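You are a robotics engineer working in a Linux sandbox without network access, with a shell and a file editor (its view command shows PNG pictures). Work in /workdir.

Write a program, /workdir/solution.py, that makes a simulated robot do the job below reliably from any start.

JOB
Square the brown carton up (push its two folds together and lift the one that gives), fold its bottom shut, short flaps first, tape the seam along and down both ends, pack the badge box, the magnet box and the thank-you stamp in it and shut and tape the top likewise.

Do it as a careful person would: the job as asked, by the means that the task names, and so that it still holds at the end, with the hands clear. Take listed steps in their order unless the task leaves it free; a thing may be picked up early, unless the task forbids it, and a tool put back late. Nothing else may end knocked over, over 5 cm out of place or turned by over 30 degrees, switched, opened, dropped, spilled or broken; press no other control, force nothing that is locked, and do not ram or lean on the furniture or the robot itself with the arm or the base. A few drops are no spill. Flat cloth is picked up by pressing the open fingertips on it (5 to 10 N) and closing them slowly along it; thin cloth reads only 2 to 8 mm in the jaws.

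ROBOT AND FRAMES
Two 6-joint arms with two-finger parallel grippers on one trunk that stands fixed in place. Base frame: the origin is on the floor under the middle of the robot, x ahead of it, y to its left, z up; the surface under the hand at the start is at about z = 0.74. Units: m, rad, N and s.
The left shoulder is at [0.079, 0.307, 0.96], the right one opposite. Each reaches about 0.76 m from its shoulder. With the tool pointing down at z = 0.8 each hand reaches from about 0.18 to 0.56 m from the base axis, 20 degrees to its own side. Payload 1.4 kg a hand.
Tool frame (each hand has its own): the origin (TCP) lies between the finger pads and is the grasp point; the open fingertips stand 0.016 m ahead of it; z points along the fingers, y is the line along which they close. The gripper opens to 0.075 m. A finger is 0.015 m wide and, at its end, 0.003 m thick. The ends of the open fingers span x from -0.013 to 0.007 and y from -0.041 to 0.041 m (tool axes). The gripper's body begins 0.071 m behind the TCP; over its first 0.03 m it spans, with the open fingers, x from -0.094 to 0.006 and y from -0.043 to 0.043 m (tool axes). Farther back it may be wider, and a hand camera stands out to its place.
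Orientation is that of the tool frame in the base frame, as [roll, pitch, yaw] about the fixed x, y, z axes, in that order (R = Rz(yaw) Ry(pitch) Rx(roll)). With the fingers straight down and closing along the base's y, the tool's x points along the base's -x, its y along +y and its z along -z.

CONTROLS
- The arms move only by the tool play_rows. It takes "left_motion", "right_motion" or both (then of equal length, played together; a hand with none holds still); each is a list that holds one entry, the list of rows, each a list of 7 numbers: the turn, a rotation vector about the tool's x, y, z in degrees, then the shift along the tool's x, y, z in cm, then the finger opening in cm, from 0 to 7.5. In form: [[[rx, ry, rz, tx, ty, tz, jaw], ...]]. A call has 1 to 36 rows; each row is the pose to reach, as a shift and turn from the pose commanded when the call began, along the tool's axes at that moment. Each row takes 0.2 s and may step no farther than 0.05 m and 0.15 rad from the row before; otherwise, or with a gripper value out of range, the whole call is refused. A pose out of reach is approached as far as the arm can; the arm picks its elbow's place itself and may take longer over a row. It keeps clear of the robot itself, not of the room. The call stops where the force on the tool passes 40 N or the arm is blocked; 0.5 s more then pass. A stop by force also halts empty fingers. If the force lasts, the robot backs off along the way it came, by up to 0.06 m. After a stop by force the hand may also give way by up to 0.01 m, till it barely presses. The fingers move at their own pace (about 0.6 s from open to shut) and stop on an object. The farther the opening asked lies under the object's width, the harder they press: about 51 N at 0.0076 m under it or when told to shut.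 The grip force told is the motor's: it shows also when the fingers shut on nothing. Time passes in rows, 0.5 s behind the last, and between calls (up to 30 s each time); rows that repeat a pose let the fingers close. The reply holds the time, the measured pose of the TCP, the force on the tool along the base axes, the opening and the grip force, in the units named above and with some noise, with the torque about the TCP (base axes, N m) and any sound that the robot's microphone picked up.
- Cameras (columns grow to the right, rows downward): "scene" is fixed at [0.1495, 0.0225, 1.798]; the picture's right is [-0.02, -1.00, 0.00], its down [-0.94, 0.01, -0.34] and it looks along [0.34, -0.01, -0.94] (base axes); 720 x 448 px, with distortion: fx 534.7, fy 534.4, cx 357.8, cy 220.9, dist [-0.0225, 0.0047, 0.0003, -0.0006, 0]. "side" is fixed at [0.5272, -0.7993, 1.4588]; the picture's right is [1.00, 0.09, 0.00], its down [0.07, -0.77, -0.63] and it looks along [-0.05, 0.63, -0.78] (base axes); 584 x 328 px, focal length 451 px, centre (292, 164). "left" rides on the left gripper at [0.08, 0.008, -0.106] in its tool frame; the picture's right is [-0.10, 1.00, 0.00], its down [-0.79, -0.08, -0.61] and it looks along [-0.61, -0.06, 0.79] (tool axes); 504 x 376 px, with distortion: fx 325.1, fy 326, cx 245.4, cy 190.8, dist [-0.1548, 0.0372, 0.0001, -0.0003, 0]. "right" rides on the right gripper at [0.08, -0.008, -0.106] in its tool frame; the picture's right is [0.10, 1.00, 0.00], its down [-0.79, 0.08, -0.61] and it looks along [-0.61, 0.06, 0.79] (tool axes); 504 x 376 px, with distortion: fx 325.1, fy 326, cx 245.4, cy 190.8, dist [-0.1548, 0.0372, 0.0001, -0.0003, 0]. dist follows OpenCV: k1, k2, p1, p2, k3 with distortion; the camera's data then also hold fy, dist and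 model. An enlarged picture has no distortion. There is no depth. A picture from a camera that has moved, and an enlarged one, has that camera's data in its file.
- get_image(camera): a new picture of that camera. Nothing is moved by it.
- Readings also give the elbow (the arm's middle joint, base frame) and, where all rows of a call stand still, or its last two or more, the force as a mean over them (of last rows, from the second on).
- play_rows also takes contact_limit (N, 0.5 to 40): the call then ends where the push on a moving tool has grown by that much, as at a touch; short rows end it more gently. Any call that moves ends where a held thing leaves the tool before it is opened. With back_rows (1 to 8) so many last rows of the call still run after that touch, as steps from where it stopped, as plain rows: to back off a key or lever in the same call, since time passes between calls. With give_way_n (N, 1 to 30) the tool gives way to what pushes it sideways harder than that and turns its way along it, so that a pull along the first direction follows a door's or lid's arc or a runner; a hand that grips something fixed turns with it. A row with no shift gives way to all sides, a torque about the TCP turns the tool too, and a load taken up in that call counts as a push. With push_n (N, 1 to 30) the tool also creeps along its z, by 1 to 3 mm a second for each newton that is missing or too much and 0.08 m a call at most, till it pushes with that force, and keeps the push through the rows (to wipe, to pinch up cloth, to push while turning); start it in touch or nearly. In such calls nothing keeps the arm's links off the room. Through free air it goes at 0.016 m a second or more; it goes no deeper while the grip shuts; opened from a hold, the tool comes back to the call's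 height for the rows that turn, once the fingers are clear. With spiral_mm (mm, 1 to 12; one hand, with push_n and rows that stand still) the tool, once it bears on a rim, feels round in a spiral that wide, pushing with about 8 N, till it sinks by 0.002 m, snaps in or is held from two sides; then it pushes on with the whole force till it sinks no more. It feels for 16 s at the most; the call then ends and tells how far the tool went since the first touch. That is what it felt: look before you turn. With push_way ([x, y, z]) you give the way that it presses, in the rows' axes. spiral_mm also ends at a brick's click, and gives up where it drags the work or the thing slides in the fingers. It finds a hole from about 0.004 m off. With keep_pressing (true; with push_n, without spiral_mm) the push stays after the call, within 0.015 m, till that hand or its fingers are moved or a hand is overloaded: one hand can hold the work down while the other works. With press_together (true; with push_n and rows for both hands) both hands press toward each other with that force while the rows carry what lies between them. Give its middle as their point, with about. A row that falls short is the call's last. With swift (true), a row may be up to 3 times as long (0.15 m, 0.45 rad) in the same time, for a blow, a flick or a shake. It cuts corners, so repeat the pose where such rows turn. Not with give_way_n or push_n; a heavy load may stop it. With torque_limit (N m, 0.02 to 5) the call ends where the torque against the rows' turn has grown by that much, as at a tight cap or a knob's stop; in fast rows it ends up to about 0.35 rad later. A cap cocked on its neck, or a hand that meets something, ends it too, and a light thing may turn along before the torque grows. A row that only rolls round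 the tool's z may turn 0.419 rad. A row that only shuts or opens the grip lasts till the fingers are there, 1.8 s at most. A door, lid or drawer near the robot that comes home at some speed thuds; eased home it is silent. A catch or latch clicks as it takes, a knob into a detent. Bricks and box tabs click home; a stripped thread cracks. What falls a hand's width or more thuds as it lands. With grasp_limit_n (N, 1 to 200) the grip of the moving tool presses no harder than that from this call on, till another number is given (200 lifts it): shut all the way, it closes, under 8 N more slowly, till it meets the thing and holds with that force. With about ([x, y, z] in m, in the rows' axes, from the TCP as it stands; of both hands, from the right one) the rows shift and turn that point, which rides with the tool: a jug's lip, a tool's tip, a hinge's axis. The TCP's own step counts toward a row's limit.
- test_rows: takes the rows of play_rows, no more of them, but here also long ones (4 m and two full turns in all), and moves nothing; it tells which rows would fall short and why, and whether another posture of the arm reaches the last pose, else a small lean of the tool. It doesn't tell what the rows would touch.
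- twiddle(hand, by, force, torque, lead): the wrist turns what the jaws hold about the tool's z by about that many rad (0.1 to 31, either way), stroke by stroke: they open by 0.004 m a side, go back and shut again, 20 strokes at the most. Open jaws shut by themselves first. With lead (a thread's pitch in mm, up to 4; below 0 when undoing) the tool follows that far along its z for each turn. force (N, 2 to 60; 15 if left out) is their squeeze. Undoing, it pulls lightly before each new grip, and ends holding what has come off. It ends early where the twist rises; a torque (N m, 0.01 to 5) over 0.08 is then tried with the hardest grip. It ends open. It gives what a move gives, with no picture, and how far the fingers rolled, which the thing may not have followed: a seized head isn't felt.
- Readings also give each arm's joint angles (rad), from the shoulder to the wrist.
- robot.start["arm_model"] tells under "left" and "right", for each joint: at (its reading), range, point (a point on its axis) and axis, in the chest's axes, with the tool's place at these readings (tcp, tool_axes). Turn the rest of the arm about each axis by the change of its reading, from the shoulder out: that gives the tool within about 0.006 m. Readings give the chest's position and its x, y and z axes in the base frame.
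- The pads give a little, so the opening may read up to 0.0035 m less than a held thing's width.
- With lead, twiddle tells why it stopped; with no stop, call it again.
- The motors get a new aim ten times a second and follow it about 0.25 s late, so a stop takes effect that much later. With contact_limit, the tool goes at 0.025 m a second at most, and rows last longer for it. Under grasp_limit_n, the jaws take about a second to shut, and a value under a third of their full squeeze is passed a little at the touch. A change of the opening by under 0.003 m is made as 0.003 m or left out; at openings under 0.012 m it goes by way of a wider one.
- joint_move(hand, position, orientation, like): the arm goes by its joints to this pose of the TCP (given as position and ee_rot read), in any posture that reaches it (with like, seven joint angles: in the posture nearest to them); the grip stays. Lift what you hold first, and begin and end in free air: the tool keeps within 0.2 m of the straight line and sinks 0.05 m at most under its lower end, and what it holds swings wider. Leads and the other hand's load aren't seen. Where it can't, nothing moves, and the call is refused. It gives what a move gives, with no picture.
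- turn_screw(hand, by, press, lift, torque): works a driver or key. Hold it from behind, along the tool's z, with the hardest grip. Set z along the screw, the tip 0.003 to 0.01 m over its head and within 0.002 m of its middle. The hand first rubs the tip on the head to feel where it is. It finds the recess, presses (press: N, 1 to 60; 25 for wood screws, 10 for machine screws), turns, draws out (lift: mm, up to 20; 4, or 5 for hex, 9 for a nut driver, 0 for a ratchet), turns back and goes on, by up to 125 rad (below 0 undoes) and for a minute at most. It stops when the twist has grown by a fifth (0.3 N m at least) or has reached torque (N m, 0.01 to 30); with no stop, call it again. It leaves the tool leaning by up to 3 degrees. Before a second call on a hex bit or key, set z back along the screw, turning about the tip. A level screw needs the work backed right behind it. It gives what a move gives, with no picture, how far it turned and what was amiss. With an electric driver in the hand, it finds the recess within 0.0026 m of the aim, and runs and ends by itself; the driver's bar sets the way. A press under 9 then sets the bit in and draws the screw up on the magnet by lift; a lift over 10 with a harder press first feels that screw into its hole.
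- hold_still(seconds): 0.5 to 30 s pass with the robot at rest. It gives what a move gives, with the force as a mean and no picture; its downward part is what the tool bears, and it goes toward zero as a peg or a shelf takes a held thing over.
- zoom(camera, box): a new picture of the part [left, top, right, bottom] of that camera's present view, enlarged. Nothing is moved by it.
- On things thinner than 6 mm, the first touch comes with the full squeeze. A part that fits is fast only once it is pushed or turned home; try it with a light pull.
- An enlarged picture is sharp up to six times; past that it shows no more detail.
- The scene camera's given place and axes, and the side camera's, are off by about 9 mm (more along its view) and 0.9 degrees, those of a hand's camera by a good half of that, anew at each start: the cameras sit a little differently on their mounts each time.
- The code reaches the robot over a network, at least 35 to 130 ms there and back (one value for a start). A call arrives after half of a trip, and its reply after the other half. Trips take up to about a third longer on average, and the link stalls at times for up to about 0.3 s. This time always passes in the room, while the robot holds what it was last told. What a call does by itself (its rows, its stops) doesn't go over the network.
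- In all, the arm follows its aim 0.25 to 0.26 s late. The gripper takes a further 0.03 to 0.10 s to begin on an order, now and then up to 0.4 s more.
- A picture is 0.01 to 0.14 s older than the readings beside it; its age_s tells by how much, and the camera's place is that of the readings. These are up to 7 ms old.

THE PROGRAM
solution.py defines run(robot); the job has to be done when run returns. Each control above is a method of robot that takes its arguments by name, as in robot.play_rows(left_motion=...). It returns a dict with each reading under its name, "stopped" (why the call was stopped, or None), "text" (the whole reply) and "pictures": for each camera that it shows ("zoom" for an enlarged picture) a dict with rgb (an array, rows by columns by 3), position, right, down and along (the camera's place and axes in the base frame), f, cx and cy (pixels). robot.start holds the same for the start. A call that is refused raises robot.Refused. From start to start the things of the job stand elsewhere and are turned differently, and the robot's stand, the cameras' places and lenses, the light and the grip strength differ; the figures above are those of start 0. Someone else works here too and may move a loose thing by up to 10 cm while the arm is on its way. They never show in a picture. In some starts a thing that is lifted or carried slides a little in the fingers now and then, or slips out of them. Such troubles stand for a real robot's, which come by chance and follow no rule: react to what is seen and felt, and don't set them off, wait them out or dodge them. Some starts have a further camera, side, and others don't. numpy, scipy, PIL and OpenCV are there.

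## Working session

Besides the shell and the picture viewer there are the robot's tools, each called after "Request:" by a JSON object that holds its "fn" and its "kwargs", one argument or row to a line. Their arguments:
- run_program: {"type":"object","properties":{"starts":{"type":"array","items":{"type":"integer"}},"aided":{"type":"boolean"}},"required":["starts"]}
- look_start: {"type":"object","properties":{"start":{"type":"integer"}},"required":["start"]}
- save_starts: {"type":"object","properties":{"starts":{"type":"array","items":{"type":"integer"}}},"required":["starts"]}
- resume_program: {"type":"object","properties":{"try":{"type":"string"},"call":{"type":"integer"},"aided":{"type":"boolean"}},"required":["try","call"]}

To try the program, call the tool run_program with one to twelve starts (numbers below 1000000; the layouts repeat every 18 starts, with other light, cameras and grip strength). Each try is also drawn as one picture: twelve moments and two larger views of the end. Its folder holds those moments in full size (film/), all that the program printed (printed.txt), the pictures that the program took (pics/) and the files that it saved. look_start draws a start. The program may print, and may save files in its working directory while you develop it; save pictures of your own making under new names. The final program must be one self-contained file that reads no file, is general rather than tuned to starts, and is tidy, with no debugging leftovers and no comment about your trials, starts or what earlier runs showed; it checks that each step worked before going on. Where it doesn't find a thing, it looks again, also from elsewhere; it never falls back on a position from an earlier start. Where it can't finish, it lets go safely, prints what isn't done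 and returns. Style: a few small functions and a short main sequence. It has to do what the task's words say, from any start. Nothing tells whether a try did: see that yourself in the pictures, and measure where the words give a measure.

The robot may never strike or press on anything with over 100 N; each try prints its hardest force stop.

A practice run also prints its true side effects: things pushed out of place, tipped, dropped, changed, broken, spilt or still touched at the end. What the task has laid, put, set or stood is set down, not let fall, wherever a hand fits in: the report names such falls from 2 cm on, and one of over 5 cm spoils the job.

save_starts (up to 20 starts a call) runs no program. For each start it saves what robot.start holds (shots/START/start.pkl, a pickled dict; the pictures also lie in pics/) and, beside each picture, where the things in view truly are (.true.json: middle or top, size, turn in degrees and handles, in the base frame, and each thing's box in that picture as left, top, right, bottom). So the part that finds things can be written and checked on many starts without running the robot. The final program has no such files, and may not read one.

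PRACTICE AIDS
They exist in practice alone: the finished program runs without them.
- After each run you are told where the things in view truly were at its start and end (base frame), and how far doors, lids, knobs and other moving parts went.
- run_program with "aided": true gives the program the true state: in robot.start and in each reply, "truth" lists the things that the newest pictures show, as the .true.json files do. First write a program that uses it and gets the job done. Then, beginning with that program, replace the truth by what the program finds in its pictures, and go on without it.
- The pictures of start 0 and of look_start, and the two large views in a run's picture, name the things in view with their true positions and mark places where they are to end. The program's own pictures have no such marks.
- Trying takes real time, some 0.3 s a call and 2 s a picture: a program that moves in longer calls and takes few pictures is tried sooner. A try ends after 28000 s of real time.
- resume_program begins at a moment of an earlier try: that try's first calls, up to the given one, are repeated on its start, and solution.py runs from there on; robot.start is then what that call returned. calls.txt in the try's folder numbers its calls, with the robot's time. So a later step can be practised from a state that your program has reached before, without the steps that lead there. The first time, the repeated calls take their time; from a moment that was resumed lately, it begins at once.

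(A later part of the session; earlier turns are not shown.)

```bash
cd /workdir && cat src/2_see.py src/3_look.py
```

```text
# ---- seeing

CORNERS = np.array([[i, j, k] for i in (-1, 1) for j in (-1, 1) for k in (-1, 1)]) / 2
EDGES = np.array([(a, a | b) for a in range(8) for b in (1, 2, 4) if not a & b])
SCENE_DOUBT = np.r_[0.01, 0.01, 0.02, [0.012] * 3]


def ramp(value, low, high):
    return np.clip((value - low) / (high - low), 0, 1).astype(np.float32)


class View:
    """A picture without distortion, its camera's pose, and its colours relative to the table's."""

    def __init__(self, picture, table=None):
        self.K = np.array([[picture['f'], 0, picture['cx']], [0, picture.get('fy', picture['f']), picture['cy']],
                           [0, 0, 1]])
        rgb = np.ascontiguousarray(picture['rgb'])
        if picture.get('dist') is not None:
            rgb = cv2.undistort(rgb, self.K, np.array(picture['dist'], float))
        u, _, v = np.linalg.svd(np.column_stack([picture['right'], picture['down'], picture['along']]))
        self.p, self.R = self.given = np.array(picture['position'], float), u @ v
        self.arm = None
        image = cv2.GaussianBlur(rgb.astype(np.float32), (0, 0), 0.8) + 4
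        self.light = image.mean(2)
        warm = np.log(image[..., 0] / image[..., 2])
        green = np.log(image[..., 1] / np.sqrt(image[..., 0] * image[..., 2]))
        if table is None:
            plain = (self.light > 50) & (np.abs(green) < 0.1) & (warm > -0.6)
            plain &= warm < np.percentile(warm[plain], 3) + 0.09
            table = np.median(warm[plain]), np.median(green[plain])
        self.table, self.warm, self.green = table, warm - table[0], green - table[1]

    def mask(self, colour):
        """How well each pixel fits a colour, from 0 to 1."""
        warm, green = self.warm, self.green
        if colour == 'table':
            return ramp(warm, 0.15, 0.09) * ramp(warm, -0.25, -0.15) * ramp(np.abs(green), 0.11, 0.08)
        if colour == 'brown':
            return ramp(warm, 0.42, 0.56) * ramp(np.abs(green), 0.25, 0.18)
        if colour == 'pink':
            return ramp(green, -0.1, -0.18)
        if colour == 'teal':
            return ramp(green, 0.09, 0.16) * ramp(warm, 0.15, 0)
        return np.maximum(self.mask('brown'), self.mask('teal'))

    def ride_on(self, arm):
        p, R = arm.chain(arm.read)[:2]
        self.arm, self.q, self.wrench = arm, arm.read, arm.aim.wrench
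        self.mount = R.T @ (self.given[0] - p), R.T @ self.given[1]
        self.p, self.R = self.placed(arm.error)

    def placed(self, error):
        """The camera's true pose if the scene camera, or the arm it rides on, has this error."""
        if self.arm is None:
            return self.given[0] + error[:3], turn(error[3:]) @ self.given[1]
        p, R = self.arm.actual(self.q, self.wrench, error)
        return p + R @ (self.mount[0] + error[18:21]), R @ turn(error[21:]) @ self.mount[1]

    def project(self, points, pose=None):
        p, R = pose or (self.p, self.R)
        ahead = (points - p) @ R
        return ahead[..., :2] / np.maximum(ahead[..., 2:], 0.01) * self.K[[0, 1], [0, 1]] + self.K[:2, 2]


def sample(image, pixels):
    pixels = pixels.astype(np.float32)
    return cv2.remap(image, pixels[..., 0], pixels[..., 1], cv2.INTER_LINEAR, borderValue=0)


def cuboid(centre, R, size):
    return centre + (CORNERS * size) @ R.T


def paint(shape, corners):
    """A mask of the boxes whose corners lie at these pixels."""
    mask = np.zeros(shape, np.uint8)
    for box in corners:
        cv2.fillConvexPoly(mask, cv2.convexHull(np.clip(box * 16, -2e6, 2e6).astype(np.int32)), 1, shift=4)
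    return mask


def search(view, shape, colour, near, span, yaws, cell=0.003):
    """Slides the outline of shape(x, y, yaw) over a top view; returns the best score (2 at most) and its x, y, yaw."""
    boxes = shape(near[0], near[1], 0)
    level = (boxes[..., 2].max() + TABLE) / 2
    half = int((np.linalg.norm(boxes[..., :2] - near[:2], axis=2).max() + boxes[..., 2].max() - TABLE) / cell) + 6
    steps = np.arange(-half - int(span / cell), half + int(span / cell) + 1) * cell
    grid = np.dstack([*np.meshgrid(near[0] + steps, near[1] + steps), np.full((len(steps),) * 2, level)])
    pixels = view.project(grid)
    table = sample(view.mask('table'), pixels)
    thing = cv2.morphologyEx(sample(view.mask(colour), pixels), cv2.MORPH_CLOSE, np.ones((13, 13))) * (1 - table)
    best = -np.inf, None
    for yaw in yaws:
        rays = shape(near[0], near[1], yaw) - view.p
        flat = view.p[:2] + rays[..., :2] * (level - view.p[2]) / rays[..., 2:]
        inside = paint((2 * half + 1,) * 2, (flat - near[:2]) / cell + half)
        ring = cv2.dilate(inside, np.ones((9, 9), np.uint8)) - inside
        template = (inside / inside.sum() - ring / ring.sum()).astype(np.float32)
        _, score, _, at = cv2.minMaxLoc(cv2.matchTemplate(thing - table, template, cv2.TM_CCORR))
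        if score > best[0]:
            best = score, np.r_[near[:2] + steps[np.array(at) + half], yaw]
    return best


def outline(view, boxes, pose, gap):
    """Points on the boxes' outline in the picture: which they are, their pixels and their outward normals."""
    corners = view.project(boxes, pose)
    height, width = view.warm.shape
    covered = paint((2 * height, 2 * width), 2 * corners + 0.5)
    lengths = np.linalg.norm(boxes[:, EDGES[:, 0]] - boxes[:, EDGES[:, 1]], axis=2).ravel()
    counts = np.ceil(lengths / gap - 0.6).astype(int)
    edge = np.repeat(np.arange(counts.size), counts)
    share = (np.arange(edge.size) - np.repeat(np.cumsum(counts) - counts, counts) + 0.5) / counts[edge]
    box, (start, end) = edge // 12, EDGES[edge % 12].T
    pixels = view.project(on_edges(boxes, box, start, end, share), pose)
    normals = (corners[box, end] - corners[box, start])[:, ::-1] * [1, -1]
    normals /= np.linalg.norm(normals, axis=1)[:, None] + 1e-9
    normals *= np.sign(((pixels - corners[box].mean(1)) * normals).sum(1))[:, None]
    keep = np.einsum('nkc,nc->nk', corners[box] - pixels[:, None], normals).max(1) < 0.05
    keep &= (pixels > 3).all(1) & (pixels < [width - 4, height - 4]).all(1)
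    for distance in (1, 4):
        beyond = np.round(2 * (pixels + distance * normals) + 0.5).astype(int)
        keep &= covered[np.clip(beyond[:, 1], 0, 2 * height - 1), np.clip(beyond[:, 0], 0, 2 * width - 1)] == 0
    return [part[keep] for part in (box, start, end, share)], pixels[keep], normals[keep]


def on_edges(boxes, box, start, end, share):
    return boxes[box, start] + share[:, None] * (boxes[box, end] - boxes[box, start])


def find_edges(thing, table, pixels, normals, reach):
    """Where the thing gives way to bare table, along each normal; and whether it does."""
    steps = np.arange(-int(reach) - 5, int(reach) + 6.0)
    inner, outer = (sample(mask, pixels[:, None] + steps[:, None] * normals[:, None]) for mask in (thing, table))
    inner, outer = (np.lib.stride_tricks.sliding_window_view(line, 11, 1) for line in (inner, outer))
    score = np.minimum(inner[..., :4].mean(2), outer[..., 7:].mean(2))
    best, each = np.argmax(score - 0.15 * np.abs(steps[5:-5]) / reach, 1), np.arange(len(pixels))
    offsets = steps[5:-5][best] + (inner - outer)[each, best].sum(1) / 2
    return pixels + offsets[:, None] * normals, score[each, best] > 0.5


Fit = namedtuple('Fit', 'x doubt seen matched')


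def fit(views, shape, colour, guess, doubt, reaches=(0.02, 0.012, 0.006, 0.004, 0.003), poses=None, gap=0.007):
    """Fits the boxes shape(*x) to the outline in the views; with poses(x), all of x but three moves the cameras."""
    guess, doubt, count = np.array(guess, float), np.array(doubt, float), 3 if poses else len(guess)
    poses = poses or (lambda x: [(view.p, view.R) for view in views])
    masks, x = [(view.mask(colour), view.mask('table')) for view in views], guess
    for reach in reaches:
        boxes, edges, total = shape(*x[:count]), [], 0
        for view, mask, pose in zip(views, masks, poses(x)):
            scale = norm(boxes.mean((0, 1)) - pose[0]) / view.K[0, 0]
            which, pixels, normals = outline(view, boxes, pose, gap)
            found, good = find_edges(*mask, pixels, normals, max(3, reach / scale)) if len(pixels) else (pixels, [])
            edges.append(([part[good] for part in which], found[good], scale * normals[good]))
            total += len(pixels)

        def misses(x):
            boxes = shape(*x[:count])
            return np.concatenate([((view.project(on_edges(boxes, *which), pose) - found) * normals).sum(1)
                                   for view, pose, (which, found, normals) in zip(views, poses(x), edges)])

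        miss, change = misses(x), np.zeros(len(x))
        slopes = np.column_stack([(misses(x + 1e-3 * step) - miss) / 1e-3 for step in np.diag(doubt)])
        for spread in np.geomspace(reach, reach / 4, 5):
            weights = 1 / (1 + ((miss + slopes @ change) / spread) ** 2) ** 2 / max(reach / 3, 0.002) ** 2
            certainty = slopes.T @ (weights[:, None] * slopes) + np.eye(len(x))
            change = np.linalg.solve(certainty, -slopes.T @ (weights * miss) - (x - guess) / doubt)
        x = x + change * doubt
    good = int((np.abs(miss + slopes @ change) < 0.002).sum())
    return Fit(x, doubt * np.sqrt(np.diag(np.linalg.inv(certainty))), good / max(total, 1), good / max(len(miss), 1))


# ---- the shapes of the things

LENGTH, WIDTH, FLAP, CARD = 0.22, 0.15, 0.075, 0.0035
LONG_WALL, SHORT_WALL = 0.101, 0.094
STRAIGHT, SHUT = np.zeros(4), np.radians([95, 95, 90, 90])
FLAT = 2 * DEG
Item = namedtuple('Item', 'name colour size')
MAGNET = Item('magnet box', 'teal', (0.085, 0.045, 0.035))
BADGE = Item('badge box', 'pink', (0.075, 0.05, 0.03))
STAMP = Item('thank-you stamp', 'brown', (0.06, 0.04, 0.025))
ITEMS = MAGNET, BADGE, STAMP


def carton(centre, R, corner=90 * DEG, lower=STRAIGHT, upper=STRAIGHT):
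    """Walls and flaps as boxes. R's columns run along, across and up it; flaps go by walls +x, -x, +y, -y."""
    across, boxes = heading(corner), []
    walls = ((LENGTH / 2 * X, across, cross(across, Z), WIDTH, SHORT_WALL),
             (-LENGTH / 2 * X, across, cross(Z, across), WIDTH, SHORT_WALL),
             (WIDTH / 2 * across, X, Y, LENGTH, LONG_WALL), (-WIDTH / 2 * across, X, -Y, LENGTH, LONG_WALL))
    for (middle, along, out, width, height), *folds in zip(walls, lower, upper):
        middle = middle + CARD / 2 * out
        boxes.append(cuboid(middle, np.column_stack([along, out, Z]), (width, CARD, height)))
        for end, fold in zip((-Z, Z), folds):
            flap = end * np.cos(fold) - out * np.sin(fold)
            boxes.append(cuboid(middle + end * height / 2 + 0.038 * flap,
                                np.column_stack([along, cross(flap, along), flap]), (width - 0.007, CARD, FLAP)))
    return centre + np.array(boxes) @ R.T


def lying_carton(x, y, yaw, corner=FLAT):
    """The carton on its long wall; yaw points from its bottom to its top."""
    up = heading(yaw)
    centre = np.array([x, y, TABLE + CARD + WIDTH / 2 * np.sin(corner)])
    return carton(centre, np.column_stack([cross(up, Z), Z, up]), corner)


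def item_shape(item):
    return lambda x, y, yaw: cuboid([x, y, TABLE + item.size[2] / 2], turn(yaw * Z), item.size)[None]


# ---- finding things, and finding out how the arms and cameras are off

CAMERA = np.array([0.08, 0, -0.106])
GAZE = frame([-0.42, 0, 0.91], Y)
MIDDLE = np.array([0.4, -0.1, TABLE])
CLOSE = 0.012, 0.008, 0.005, 0.003


def gaze(target, eye, roll):
    """The aim that has the hand's camera at eye and target in its picture, above the fingers."""
    towards = unit(target - eye)
    R = turn(roll * DEG * towards) @ frame(towards, cross(Z, towards + 0.3 * X)) @ GAZE.T
    return Aim(eye - R @ CAMERA, R)


def survey_aims(arm, target, count=9):
    """Safe poses that show target, as different from each other as the joints allow."""
    random, aims, joints = np.random.default_rng(0), [], []
    for _ in range(1500):
        eye = np.array([random.uniform(0.15, 0.45), arm.side * random.uniform(-0.15, 0.35), random.uniform(0.95, 1.15)])
        aim = gaze(target, eye, random.uniform(-150, 150))
        hand = aim.p + np.vstack([HAND_OUTLINE, TIP]) @ aim.R.T
        if hand[:, 0].max() < 0.5 and hand[:, 2].min() > 0.87 and (arm.side * hand[:, 1]).min() > -0.17 \
                and aim.p[0] > 0.22 and norm((aim.p - arm.shoulder)[:2]) > 0.2 and arm.ease([aim]) > 0.1:
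            aims.append(aim)
            joints.append(arm.motors(aim)[0] * [1, 1, 1, 1, 2, 1])
    joints = np.array(joints)
    distances = np.array([norm(aim.p - target) for aim in aims])
    chosen = [int(np.argmin(distances))]
    while len(chosen) < count:
        apart = np.linalg.norm(joints[:, None] - joints[chosen], axis=2).min(1)
        chosen.append(int(np.argmax(apart / distances)))
    return [aims[i] for i in sorted(chosen, key=lambda i: joints[i][5])]


def spot(view, shape, colour, near, span, yaws, least=1.0):
    """The x, y and yaw of a thing within span of near, or None if the view does not show it."""
    score, place = search(view, shape, colour, near, span, yaws)
    if score < least:
        return None
    found = fit([view], shape, colour, place, [0.01, 0.01, 0.15], CLOSE, gap=0.005)
    return found.x if found.seen > 0.3 else None


def views_around(rig, arm):
    """The scene camera's view, and then more from a hand's camera and from above while that arm is out of the way."""
    rig.rest()
    yield rig.overview()
    for y in (0.2, 0.6, 0.33, -0.1, 0.46, 0.06):
        target, eye = np.array([0.42, arm.side * y, TABLE]), np.array([0.27, arm.side * (0.12 + 0.6 * y), 1.15])
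        aim, = arm.easiest([gaze(target, eye, arm.side * roll)] for roll in (90, -90))
        rig.travel({arm: aim._replace(jaw=OPEN)}, hold=1)
        yield rig.overview()
        yield rig.look(arm)


def find(rig, arm, name, spotter):
    """Looks for a thing, from one place after the other."""
    for view in views_around(rig, arm):
        place = spotter(view)
        if place is not None:
            return place
    raise Trouble(f'the {name} is nowhere to be seen')


def slot_darkness(view, x, y, yaw):
    """How dark the slots between the upper flaps are, if the flat carton lies this way round."""
    along, across = np.meshgrid(np.r_[-0.115:-0.06:0.005, 0.06:0.115:0.005], np.arange(-0.012, 0.012, 0.001))
    up = heading(yaw)
    points = [x, y, TABLE + 0.01] + along[..., None] * up + (0.035 + across[..., None]) * cross(Z, up)
    light = sample(view.light, view.project(points)) + 1
    return np.median(1 - light.min(0) / np.median(light, 0))


def fit_flat(view, place):
    """The flat carton's x, y and yaw, or None; the camera may be nearer or farther than it is said to be."""
    found = fit([view], lying_carton, 'brown', np.r_[place, 0], [0.02, 0.02, 0.1, 0.02],
                poses=lambda x: [(view.p + x[3] * unit(on_table(place) - view.p), view.R)])
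    return found.x[:3] if found.seen > 0.3 else None


def spot_flat(view):
    score, place = search(view, lying_carton, 'brown', MIDDLE, 0.35, np.arange(-90, 90, 5) * DEG)
    place = fit_flat(view, place) if score > 1 else None
    if place is None:
        return None
    yaw = max((place[2], wrap(place[2] + np.pi)), key=lambda yaw: slot_darkness(view, *place[:2], yaw))
    return np.r_[place[:2], yaw]


def find_flat(rig):
    """The flat carton's x, y and yaw, and an enlarged view of it."""
    place = find(rig, rig.right, 'carton', spot_flat)
    rig.rest()
    view = rig.overview(on_table(place), 0.55)
    place = fit_flat(view, place)
    check(place is not None, 'the carton does not lie flat where it was seen')
    return place, view


def on_table(place, height=0.0):
    return np.array([place[0], place[1], TABLE + height])


def survey(rig, arm, target):
    views = []
    for aim in survey_aims(arm, target):
        try:
            rig.swing(arm, aim)
        except rig.robot.Refused:
            continue
        rig.go(arm, aim, hold=0)
        views.append(rig.look(arm))
    rig.swing(arm, arm.home)
    return views


def calibrate(rig):
    """Looks at the flat carton from many sides and works out how the arms and cameras differ from their readings."""
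    for arm in rig.arms:
        rig.swing(arm, arm.home)
    place, view = find_flat(rig)
    views = [view] + survey(rig, rig.left, on_table(place)) + survey(rig, rig.right, on_table(place))
    later = fit_flat(rig.overview(on_table(place), 0.55), place)
    check(later is not None and norm((later - place) * [1, 1, 0.2]) < 0.002, 'the carton moved while it was measured')

    def errors(x):
        return dict(zip((None, rig.left, rig.right), np.split(x[3:], [6, 6 + len(ARM_DOUBT)])))

    found = fit(views, lying_carton, 'brown', np.r_[place, np.zeros(6 + 2 * len(ARM_DOUBT))],
                np.r_[0.03, 0.03, 0.1, SCENE_DOUBT, ARM_DOUBT, ARM_DOUBT],
                (0.05, 0.04, 0.03, 0.02, 0.012, 0.006, 0.004, 0.003),
                lambda x: [view.placed(errors(x)[view.arm]) for view in views])
    note('cal', found, views=views, poses=[view.placed(errors(found.x)[view.arm]) for view in views])  #dev
    check(found.matched > 0.6 and found.seen > 0.3, 'the cameras do not agree on where the carton is')
    rig.scene_error, rig.left.error, rig.right.error = errors(found.x).values()
    rig.places['carton'] = found.x[:3]
    for arm in rig.arms:
        rig.swing(arm, arm.home)
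```

```bash
cd /workdir && cat src/6_stand.py src/8_turn.py src/9_main.py src/7_fold.py
```

```text
# ---- standing the carton up and moving it

WORK_PLACES = {False: np.array([0.357, -0.032, 17 * DEG]), True: np.array([0.385, -0.04, 19.5 * DEG])}
SAG = 12 * DEG
SQUEEZE = 6


class Box:
    """The standing carton: the middle of its rim, and its directions along and across the seam."""

    def __init__(self, place, rim):
        self.place, self.short_flaps, self.long_flaps = place, (95, 95), (90, 90)
        self.c, self.u, self.v = np.array([place[0], place[1], rim]), heading(place[2]), heading(place[2] + np.pi / 2)

    def at(self, u, v, z):
        return self.c + u * self.u + v * self.v + z * Z


def rim_height(upright):
    return TABLE + LONG_WALL + (CARD if upright else FLAP + 0.0005)


def standing_carton(upright, usual=STRAIGHT):
    """The carton on its closed bottom, or else on its top flaps, which may sway."""
    def shape(x, y, yaw, corner=90 * DEG, sway=0.0, *flaps):
        height = rim_height(upright) - LONG_WALL / 2 - (not upright) * FLAP * (1 - np.cos(sway))
        return carton(np.array([x, y, height]), turn(yaw * Z), corner,
                      np.full(4, 90 * DEG) if upright else (0, 0, sway, -sway), flaps or usual)
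    return shape


def flap_angle(view, box, out, usual, start=-1.0, least=0.095):
    """A flap's angle, going by the dashes of corrugation on its edge; usual if it lies too flat to show them."""
    along, hinge, half, most = (box.u, WIDTH / 2, 0.1, 80) if abs(out @ box.v) > 0.5 else (box.v, LENGTH / 2, 0.068, 59)
    angles, steps = np.arange(-25, most)[:, None, None] * DEG, np.arange(start * half, half, 0.001)[:, None]
    pixels = view.project(box.c + steps * along + (hinge - FLAP * np.sin(angles)) * out + FLAP * np.cos(angles) * Z)
    light, card = np.log(sample(view.light, pixels) + 1), cv2.blur(sample(view.mask('brown'), pixels), (19, 1)) > 0.5
    dashes = np.median(cv2.dilate(card * np.abs(light - cv2.blur(light, (19, 1))), np.ones((5, 1))), 1)
    return angles.flat[dashes.argmax()] / DEG if dashes.max() > least else usual


def brown_within(view, boxes):
    """How many pixels within the boxes' outline are brown, less those that show bare table."""
    return max(1.0, (paint(view.warm.shape, view.project(boxes)) * (view.mask('brown') - view.mask('table'))).sum())


def find_box(rig):
    """Measures the standing carton, and how far its upper flaps are bent in."""
    (x, y, yaw), shape = rig.places['carton'], standing_carton(rig.upright)
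    rig.rest()
    view, fits = rig.overview(np.array([x, y, TABLE + 0.1]), 0.55), []
    for long_flaps in (0, 0), (0, 45), (45, 0), (45, 45), (90, 90):
        rest = np.radians([90, 0, rig.short_flaps, rig.short_flaps, *long_flaps])
        place = search(view, lambda *place: shape(*place, *rest), 'brown', np.array([x, y]), 0.13,
                       yaw + np.arange(-32, 33, 4) * DEG)[1]
        fits.append(fit([view], shape, 'brown', np.r_[place, rest], [0.02, 0.02, 0.1, 0.1, 0.05, 0.1, 0.1, 0.25, 0.25]))
    found = max(fits, key=lambda found: brown_within(view, shape(*found.x)))
    note('box', found.x, found.seen, found.matched)  #dev
    check(found.seen > 0.25 and found.matched > 0.6, 'the carton does not stand as it should')
    rig.places['carton'] = found.x[:3]
    box = Box(found.x[:3], rim_height(rig.upright))
    box.short_flaps = [flap_angle(view, box, side * box.u, rig.short_flaps, least=0.15) for side in (1, -1)]
    box.long_flaps = [flap_angle(view, box, side * box.v, max(fitted / DEG, 45))
                      for side, fitted in zip((1, -1), found.x[7:])]
    note('flaps', np.round(box.short_flaps + box.long_flaps))  #dev
    return box


def follow_box(rig, box):
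    """Measures the shut carton again while the hands are on it; None if it is not about there."""
    view, guess = rig.overview(box.c, 0.5), np.r_[box.c[:2], box.place[2], 90 * DEG, 0, SHUT]
    found = fit([view], standing_carton(rig.upright), 'brown', guess,
                [0.015, 0.012, 0.04, 0.03, 0.1] + [0.01] * 4, (0.035, 0.025, 0.015, 0.008, 0.004, 0.003))
    note('box', found.x, found.seen, found.matched)  #dev
    if found.seen < 0.22 or found.matched < 0.55:
        return None
    box = Box(found.x[:3], box.c[2])
    check(all(flap_angle(view, box, side * box.v, 90, 0, 0.18) == 90 for side in (1, -1)), 'a long flap is not shut')
    return box


def tip_up(rig, place):
    """Tips the carton up onto its top flaps by a bottom flap, and turns it lengthwise."""
    arm, goal = rig.right, WORK_PLACES[False]
    held = np.array([-LONG_WALL / 2 - 0.058, 0, (WIDTH + CARD) / 2])
    foot = np.array([LONG_WALL / 2 + FLAP, 0, -WIDTH / 2 - CARD])
    start = on_table(place) + turn(place[2] * Z) @ held

    def standing(sag=0.0, lift=0.0):
        R = turn(goal[2] * Z) @ turn(sag * X)
        hinge = Box(goal, rim_height(False)).at(0, -(WIDTH + CARD) / 2, lift)
        return Aim(hinge + 0.058 * R[:, 2], R @ frame(lean(X, 22), Y))

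    def tipped(share):
        yaw, pitch = place[2] + (goal[2] - 90 * DEG - place[2]) * share ** 1.5, (28 + 62 * share) * DEG
        height = (turn(pitch * Y) @ (held - foot))[2] + min(0.022, 0.1 * share)
        return Aim(on_table(start + (standing(SAG).p - start) * [share ** 2, share, 0], height),
                   turn(yaw * Z) @ turn((pitch + SAG * share) * Y) @ frame(heading(22 * DEG), -Z))

    pinch = Aim(on_table(start, 0.18) + 0.008 * heading(place[2]), tipped(0).R, OPEN)
    before = pinch._replace(p=pinch.p - 0.055 * pinch.R[:, 2] * [1, 1, 0])
    rig.travel({arm: before._replace(p=before.p + 0.12 * Z)})
    rig.go(arm, before, pinch, step=0.02)
    rig.grip([arm], 0)
    check(arm.gap > 0.001, 'the flap is not in the fingers')
    rig.go(arm, *map(tipped, np.linspace(0, 1, 13)[1:]), standing(SAG, 0.022), step=0.015, swing=0.07, hold=0)
    rig.go(arm, standing(SAG, 0.004), standing(), step=0.006, swing=0.05)
    rig.grip([arm], 0.03)
    rig.shift({arm: 0.05 * Z})


def find_stance(rig, *guesses):
    """Which of several shapes, each about at a place, the carton has; and its x, y and yaw then."""
    rig.rest()
    view, fits = rig.overview(on_table(rig.places['carton'], 0.1), 0.65), []
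    for which, (shape, near) in enumerate(guesses):
        score, place = search(view, shape, 'brown', near[:2], 0.16, near[2] + np.arange(-40, 41, 4) * DEG)
        found = fit([view], shape, 'brown', np.r_[place, 90 * DEG], [0.02, 0.02, 0.1, 0.1])
        score = 2 * score + found.seen
        fits.append((score + 6 * np.log(brown_within(view, shape(*found.x))), score, which, found.x[:3]))
    _, score, which, place = max(fits)
    note('stance', [(round(t, 2), round(s, 2), x.round(3)) for t, s, _, x in fits])  #dev
    check(score > 2.4, 'the carton does not stand as it should')
    rig.places['carton'] = place
    return which, place


def stand(rig):
    """Stands the carton bottom up."""
    for _ in range(3):
        stands, place = find_stance(rig, (lambda x, y, yaw, corner=90 * DEG: lying_carton(x, y, yaw, corner),
                                          rig.places['carton']), (standing_carton(False), WORK_PLACES[False]))
        if stands:
            return
        tip_up(rig, place)
    raise Trouble('the carton does not stay on end')


def on_walls(rig, pose, force=0.0, gap=0.0, up=0.0):
    """Both hands on the long walls; pose gives the x, y, yaw and height of the point between them, and their lean."""
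    v, leg = heading(pose[2] + np.pi / 2), {}
    for arm in rig.arms:
        side = arm.side * v
        point = on_table(pose, pose[3] + up) + (WIDTH / 2 + CARD + 0.002 + gap) * side
        leg[arm] = touch(point, turn(-pose[4] * DEG * v) @ frame(lean(-side, 36), v), -force * side, 0)
    return leg


def ahead_of(place, by):
    return place + np.r_[by * heading(place[2])[:2], 0]


def carry(rig, poses):
    """Squeezes the long walls between the sides of the shut fingertips, about which the carton can swing."""
    hands, first, last = partial(on_walls, rig), poses[0], poses[-1]
    rig.travel(hands(first, 0, 0.07, 0.04))
    rig.move([hands(first, 0, 0.03), hands(first, 0, 0.008)], step=0.02)
    rig.settle(rig.arms)
    rig.move([hands(first, 2), hands(first, SQUEEZE)], rows=3)
    try:
        check(abs(rig.span() - WIDTH - 0.01) < 0.014, 'the carton is not between the hands')
        rig.move([hands(pose, SQUEEZE) for pose in poses[1:]], step=0.008, swing=0.07, hold=2)
    finally:
        rig.move([hands(last, 2), hands(last, 0, 0.005)], rows=2, hold=0)
    rig.move([hands(last, 0, 0.03), hands(last, 0, 0.07, 0.04)], hold=0)


def slide(rig, start, goal, choice=0):
    """Slides the standing carton, holding it wherever along its walls suits both arms."""
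    def ease(way):
        legs = on_walls(rig, way[0], 0, 0.07, 0.04), on_walls(rig, way[0]), on_walls(rig, way[-1])
        return min(0.2, *(arm.ease([leg[arm]]) + grace for leg, grace in zip(legs, (0.3, 0, 0.3)) for arm in rig.arms))

    height = rim_height(rig.upright) - TABLE - 0.03
    ways = [[(*ahead_of(place, by), height, forwards) for place in np.linspace(start, goal, 3)]
            for by, forwards in ((0, 25), (-0.03, 35), (0.03, 15), (0.04, 35), (-0.06, 35), (0.06, 10))]
    carry(rig, sorted(ways, key=ease, reverse=True)[choice])
    rig.places['carton'] = goal


def bring_to_work_place(rig):
    """Slides the standing carton to where both arms can work on it."""
    goal, misses = WORK_PLACES[rig.upright], 0
    for left in range(4, -1, -1):
        box = find_box(rig)
        if (np.abs(box.place - goal) < np.array([0.008, 0.01, 2.5 * DEG]) * (1 + 0.5 * (left < 3))).all():
            return box
        check(left, 'the carton could not be brought to its place')
        try:
            slide(rig, box.place, goal, misses)
        except OutOfReach:
            misses += 1
            rig.withdraw()


# ---- turning the carton over

HALF_SIZE = np.array([LENGTH / 2 + CARD, (FLAP + LONG_WALL + CARD) / 2])


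def carton_on_end(x, y, yaw, corner=90 * DEG):
    """The carton on a short wall; yaw points from its closed bottom to its open top."""
    centre = np.array([x, y, TABLE + HALF_SIZE[0]]) - (FLAP - CARD) / 2 * heading(yaw)
    R = turn(yaw * Z) @ turn(-90 * DEG * Y) @ turn((90 * DEG - corner) * Z)
    return carton(centre, R, corner, STRAIGHT, np.full(4, 90 * DEG))


def quarter_turn(rig, place, half, pivot, goal, forwards):
    """Lifts the carton by a pivot, from which it swings a quarter turn towards the robot, and sets it down at goal.

    Its half size, and the pivot's place from its middle, are given forwards and upwards."""
    start, end, top = ahead_of(place, pivot[0]), ahead_of(goal, -pivot[1]), norm(half + pivot) + 0.012
    carry(rig, [(*start, half[1] + pivot[1], forwards), (*(start + end) / 2, top, 30), (*end, top, 30),
                (*end, half[0] + pivot[0] - 0.004, 30)])
    rig.places['carton'] = goal


def turn_over(rig):
    """Turns the carton over its near end, in two quarter turns."""
    goal = WORK_PLACES[True]
    for _ in range(6):
        shapes = standing_carton(rig.upright, STRAIGHT if rig.upright else SHUT), carton_on_end
        on_end, place = find_stance(rig, *((shape, rig.places['carton']) for shape in shapes))
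        if on_end:
            rig.upright, rig.short_flaps = True, 0
            quarter_turn(rig, place, HALF_SIZE[::-1], np.array([0.014, 0]), goal, 0)
        elif rig.upright:
            return
        else:
            quarter_turn(rig, place, HALF_SIZE, np.array([0.075, 0.028]), goal - [0, 0, 12 * DEG], 30)
    raise Trouble('the carton could not be turned over')

# ---- the job

def back_off(rig):
    """Frees both hands, puts back what they hold, and brings them up and aside."""
    failures = Trouble, rig.robot.Refused
    for arm in rig.arms:
        if arm.gap < 0.015 or not arm.taken_from:
            arm.weight = 0.0
            with suppress(*failures):
                let_go(rig, arm, arm.gap + 0.01)
    rig.withdraw()
    for arm in sorted(rig.arms, key=lambda arm: bool(arm.taken_from)):
        for _ in range(3):
            if arm.taken_from:
                with suppress(*failures):
                    put_back(rig, arm)
        with suppress(*failures):
            rig.swing(arm, arm.home)


def attempt(rig, step, tries=7):
    for _ in range(tries):
        try:
            step(rig)
            return True
        except (Trouble, rig.robot.Refused) as trouble:
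            print(f'{step.__name__}: {trouble}')
            note('TROUBLE', step.__name__, trouble)  #dev
            back_off(rig)
    return False


JOB = (('measure the arms and cameras', calibrate),
       ('make room', clear_table),
       ('square the carton up', square),
       ('stand it bottom up', stand),
       ("fold the bottom's short flaps", fold_short_flaps),
       ("fold the bottom's long flaps", fold_long_flaps),
       ('tape the bottom', tape),
       ('turn the carton over', turn_over),
       ('pack the three things', pack),
       ("fold the top's short flaps", fold_short_flaps),
       ("fold the top's long flaps", fold_long_flaps),
       ('tape the top', tape))


def run(robot):
    rig = Rig(robot)
    for done, (_, step) in enumerate(JOB):
        if not attempt(rig, step):
            print('Not done:', '; '.join(task for task, _ in JOB[done:]))
            return
    print('The carton is packed and taped shut.')
STEPS = 'calibrate clear_table square stand fold_short_flaps fold_long_flaps tape turn_over pack fold_short_flaps2 fold_long_flaps2 tape2'.split()  #dev


# ---- folding the flaps

def fold_short_flaps(rig):
    """Bends both short flaps in and pinches them against their walls, so that they stay down."""
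    box = bring_to_work_place(rig)

    def hands(inward, height, torque=0.0, jaw=0.07):
        """The inner fingertips, so far in from the short walls and above the rim."""
        tip, leg = np.interp(height, [-0.026, 0.055, 0.095], [24, 35, 47]), {}
        touching = np.arctan2(inward, height) / DEG > box.short_flaps
        for arm, touches in zip(rig.arms, touching):
            out, side = arm.side * box.u, arm.side * box.v
            point = box.c + (LENGTH / 2 + jaw / 2 - inward) * out + (height - 0.003) * Z + 0.002 * side
            push = -torque / (inward ** 2 + height ** 2) * (touching.all() * height * out + touches * inward * Z)
            leg[arm] = touch(point, frame(lean(-side, tip), cross(side, Z)), push, jaw)
        return leg

    rig.travel(hands(-0.025, 0.095, jaw=0.055))
    rig.move([hands(-0.025, 0.055, jaw=0.055)])
    rig.short_flaps = 95
    rig.move([hands(-0.003, 0.055, jaw=0.055), hands(0.02, 0.052, 0.24, 0.055), hands(0.035, 0.04, 0.33),
              hands(0.04, 0.02, 0.33), hands(0.04, 0, 0.33), hands(0.036, -0.026, 0.33),
              hands(0.044, -0.026, 0.17, 0.055)], step=0.01)
    check(all(arm.point()[2] < box.c[2] - 0.018 for arm in rig.arms), 'a short flap does not go down')
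    for jaw in (0.013, 0.055) * 2:
        with suppress(Trouble):
            rig.grip(rig.arms, jaw, rows=4)
    rig.move([hands(0.036, 0.03, jaw=0.055), hands(0.02, 0.095, jaw=0.055)], hold=0)
    check(min(find_box(rig).short_flaps) > 60, 'a short flap does not stay down')


def crease_long_flap(rig, box, arm, other):
    """Presses a long flap flat with one hand, while the other backs the opposite wall; returns the angle reached."""
    side, edge = arm.side * box.v, TIP - 0.009 * X
    hinge, brace = box.c + WIDTH / 2 * side, box.c - (WIDTH / 2 + CARD) * side - 0.01 * Z
    angle, torque, reach = 0, 0.35, 0.061

    def normal(angle):
        return side * np.cos(angle * DEG) + Z * np.sin(angle * DEG)

    def hands(angle, torque=0.0, off=0.0, up=0.0):
        push = -torque / 0.058 * normal(np.interp(angle, [12, 60, 92], [0, 42, 88]))
        point = hinge + reach * normal(angle + 90) + (0.005 + off) * normal(angle) + up * Z
        return {arm: touch(point, frame(lean(-side, 18) + 0.3 * box.u, cross(side, Z)), push, 0, edge),
                other: touch(brace - off * side + up * Z, frame(lean(side, 50), cross(Z, side)), -(push @ side) * side,
                             OPEN, edge)}

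    rig.travel(hands(0, 0, 0.035, 0.04))
    rig.move([hands(0, 0, 0.025), hands(0, 0, 0.008)], step=0.02, hold=0)
    for _ in range(20):
        goal, before = min(max(angle, 0) + 12, 92), angle
        rig.move([hands(goal, torque)], step=0.008, rows=2)
        lever = arm.point(edge) - hinge - (other.point(edge) - brace) @ side * side
        radius = np.hypot(lever @ side, lever[2])
        angle = (np.arctan2(-lever @ side, lever[2]) + 0.005 / radius) / DEG
        note('long', round(goal), round(torque, 2), round(1000 * reach), round(angle), round(1000 * radius))  #dev
        if angle > 88 or angle < before + 1.5 and torque > (0.6 if angle > 80 else 0.89):
            break
        torque = np.clip(torque + 0.015 * (goal - angle) + 0.05 * (goal == 92), 0.3, 0.9)
        reach = np.clip(reach + 0.8 * (0.06 - radius), 0.055, 0.085)
    reach = 0.061
    rig.move([hands(min(angle, 70), 0.2, 0.002), hands(min(angle, 45), 0, 0.006), hands(min(angle, 25), 0, 0.025)],
             step=0.02, hold=0)
    return angle


def fold_long_flaps(rig):
    """Creases both long flaps, so that they stay bent in far enough for one hand to press them shut."""
    for left in range(4, -1, -1):
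        box = bring_to_work_place(rig)
        if min(box.long_flaps) > 34:
            return
        check(left, 'a long flap does not stay bent')
        reached = crease_long_flap(rig, box, *(rig.arms if box.long_flaps[0] <= 34 else rig.arms[::-1]))
        if reached < 40 and max(box.long_flaps) < 20:
            fold_short_flaps(rig)  # One of them is in the long flap's way.
```

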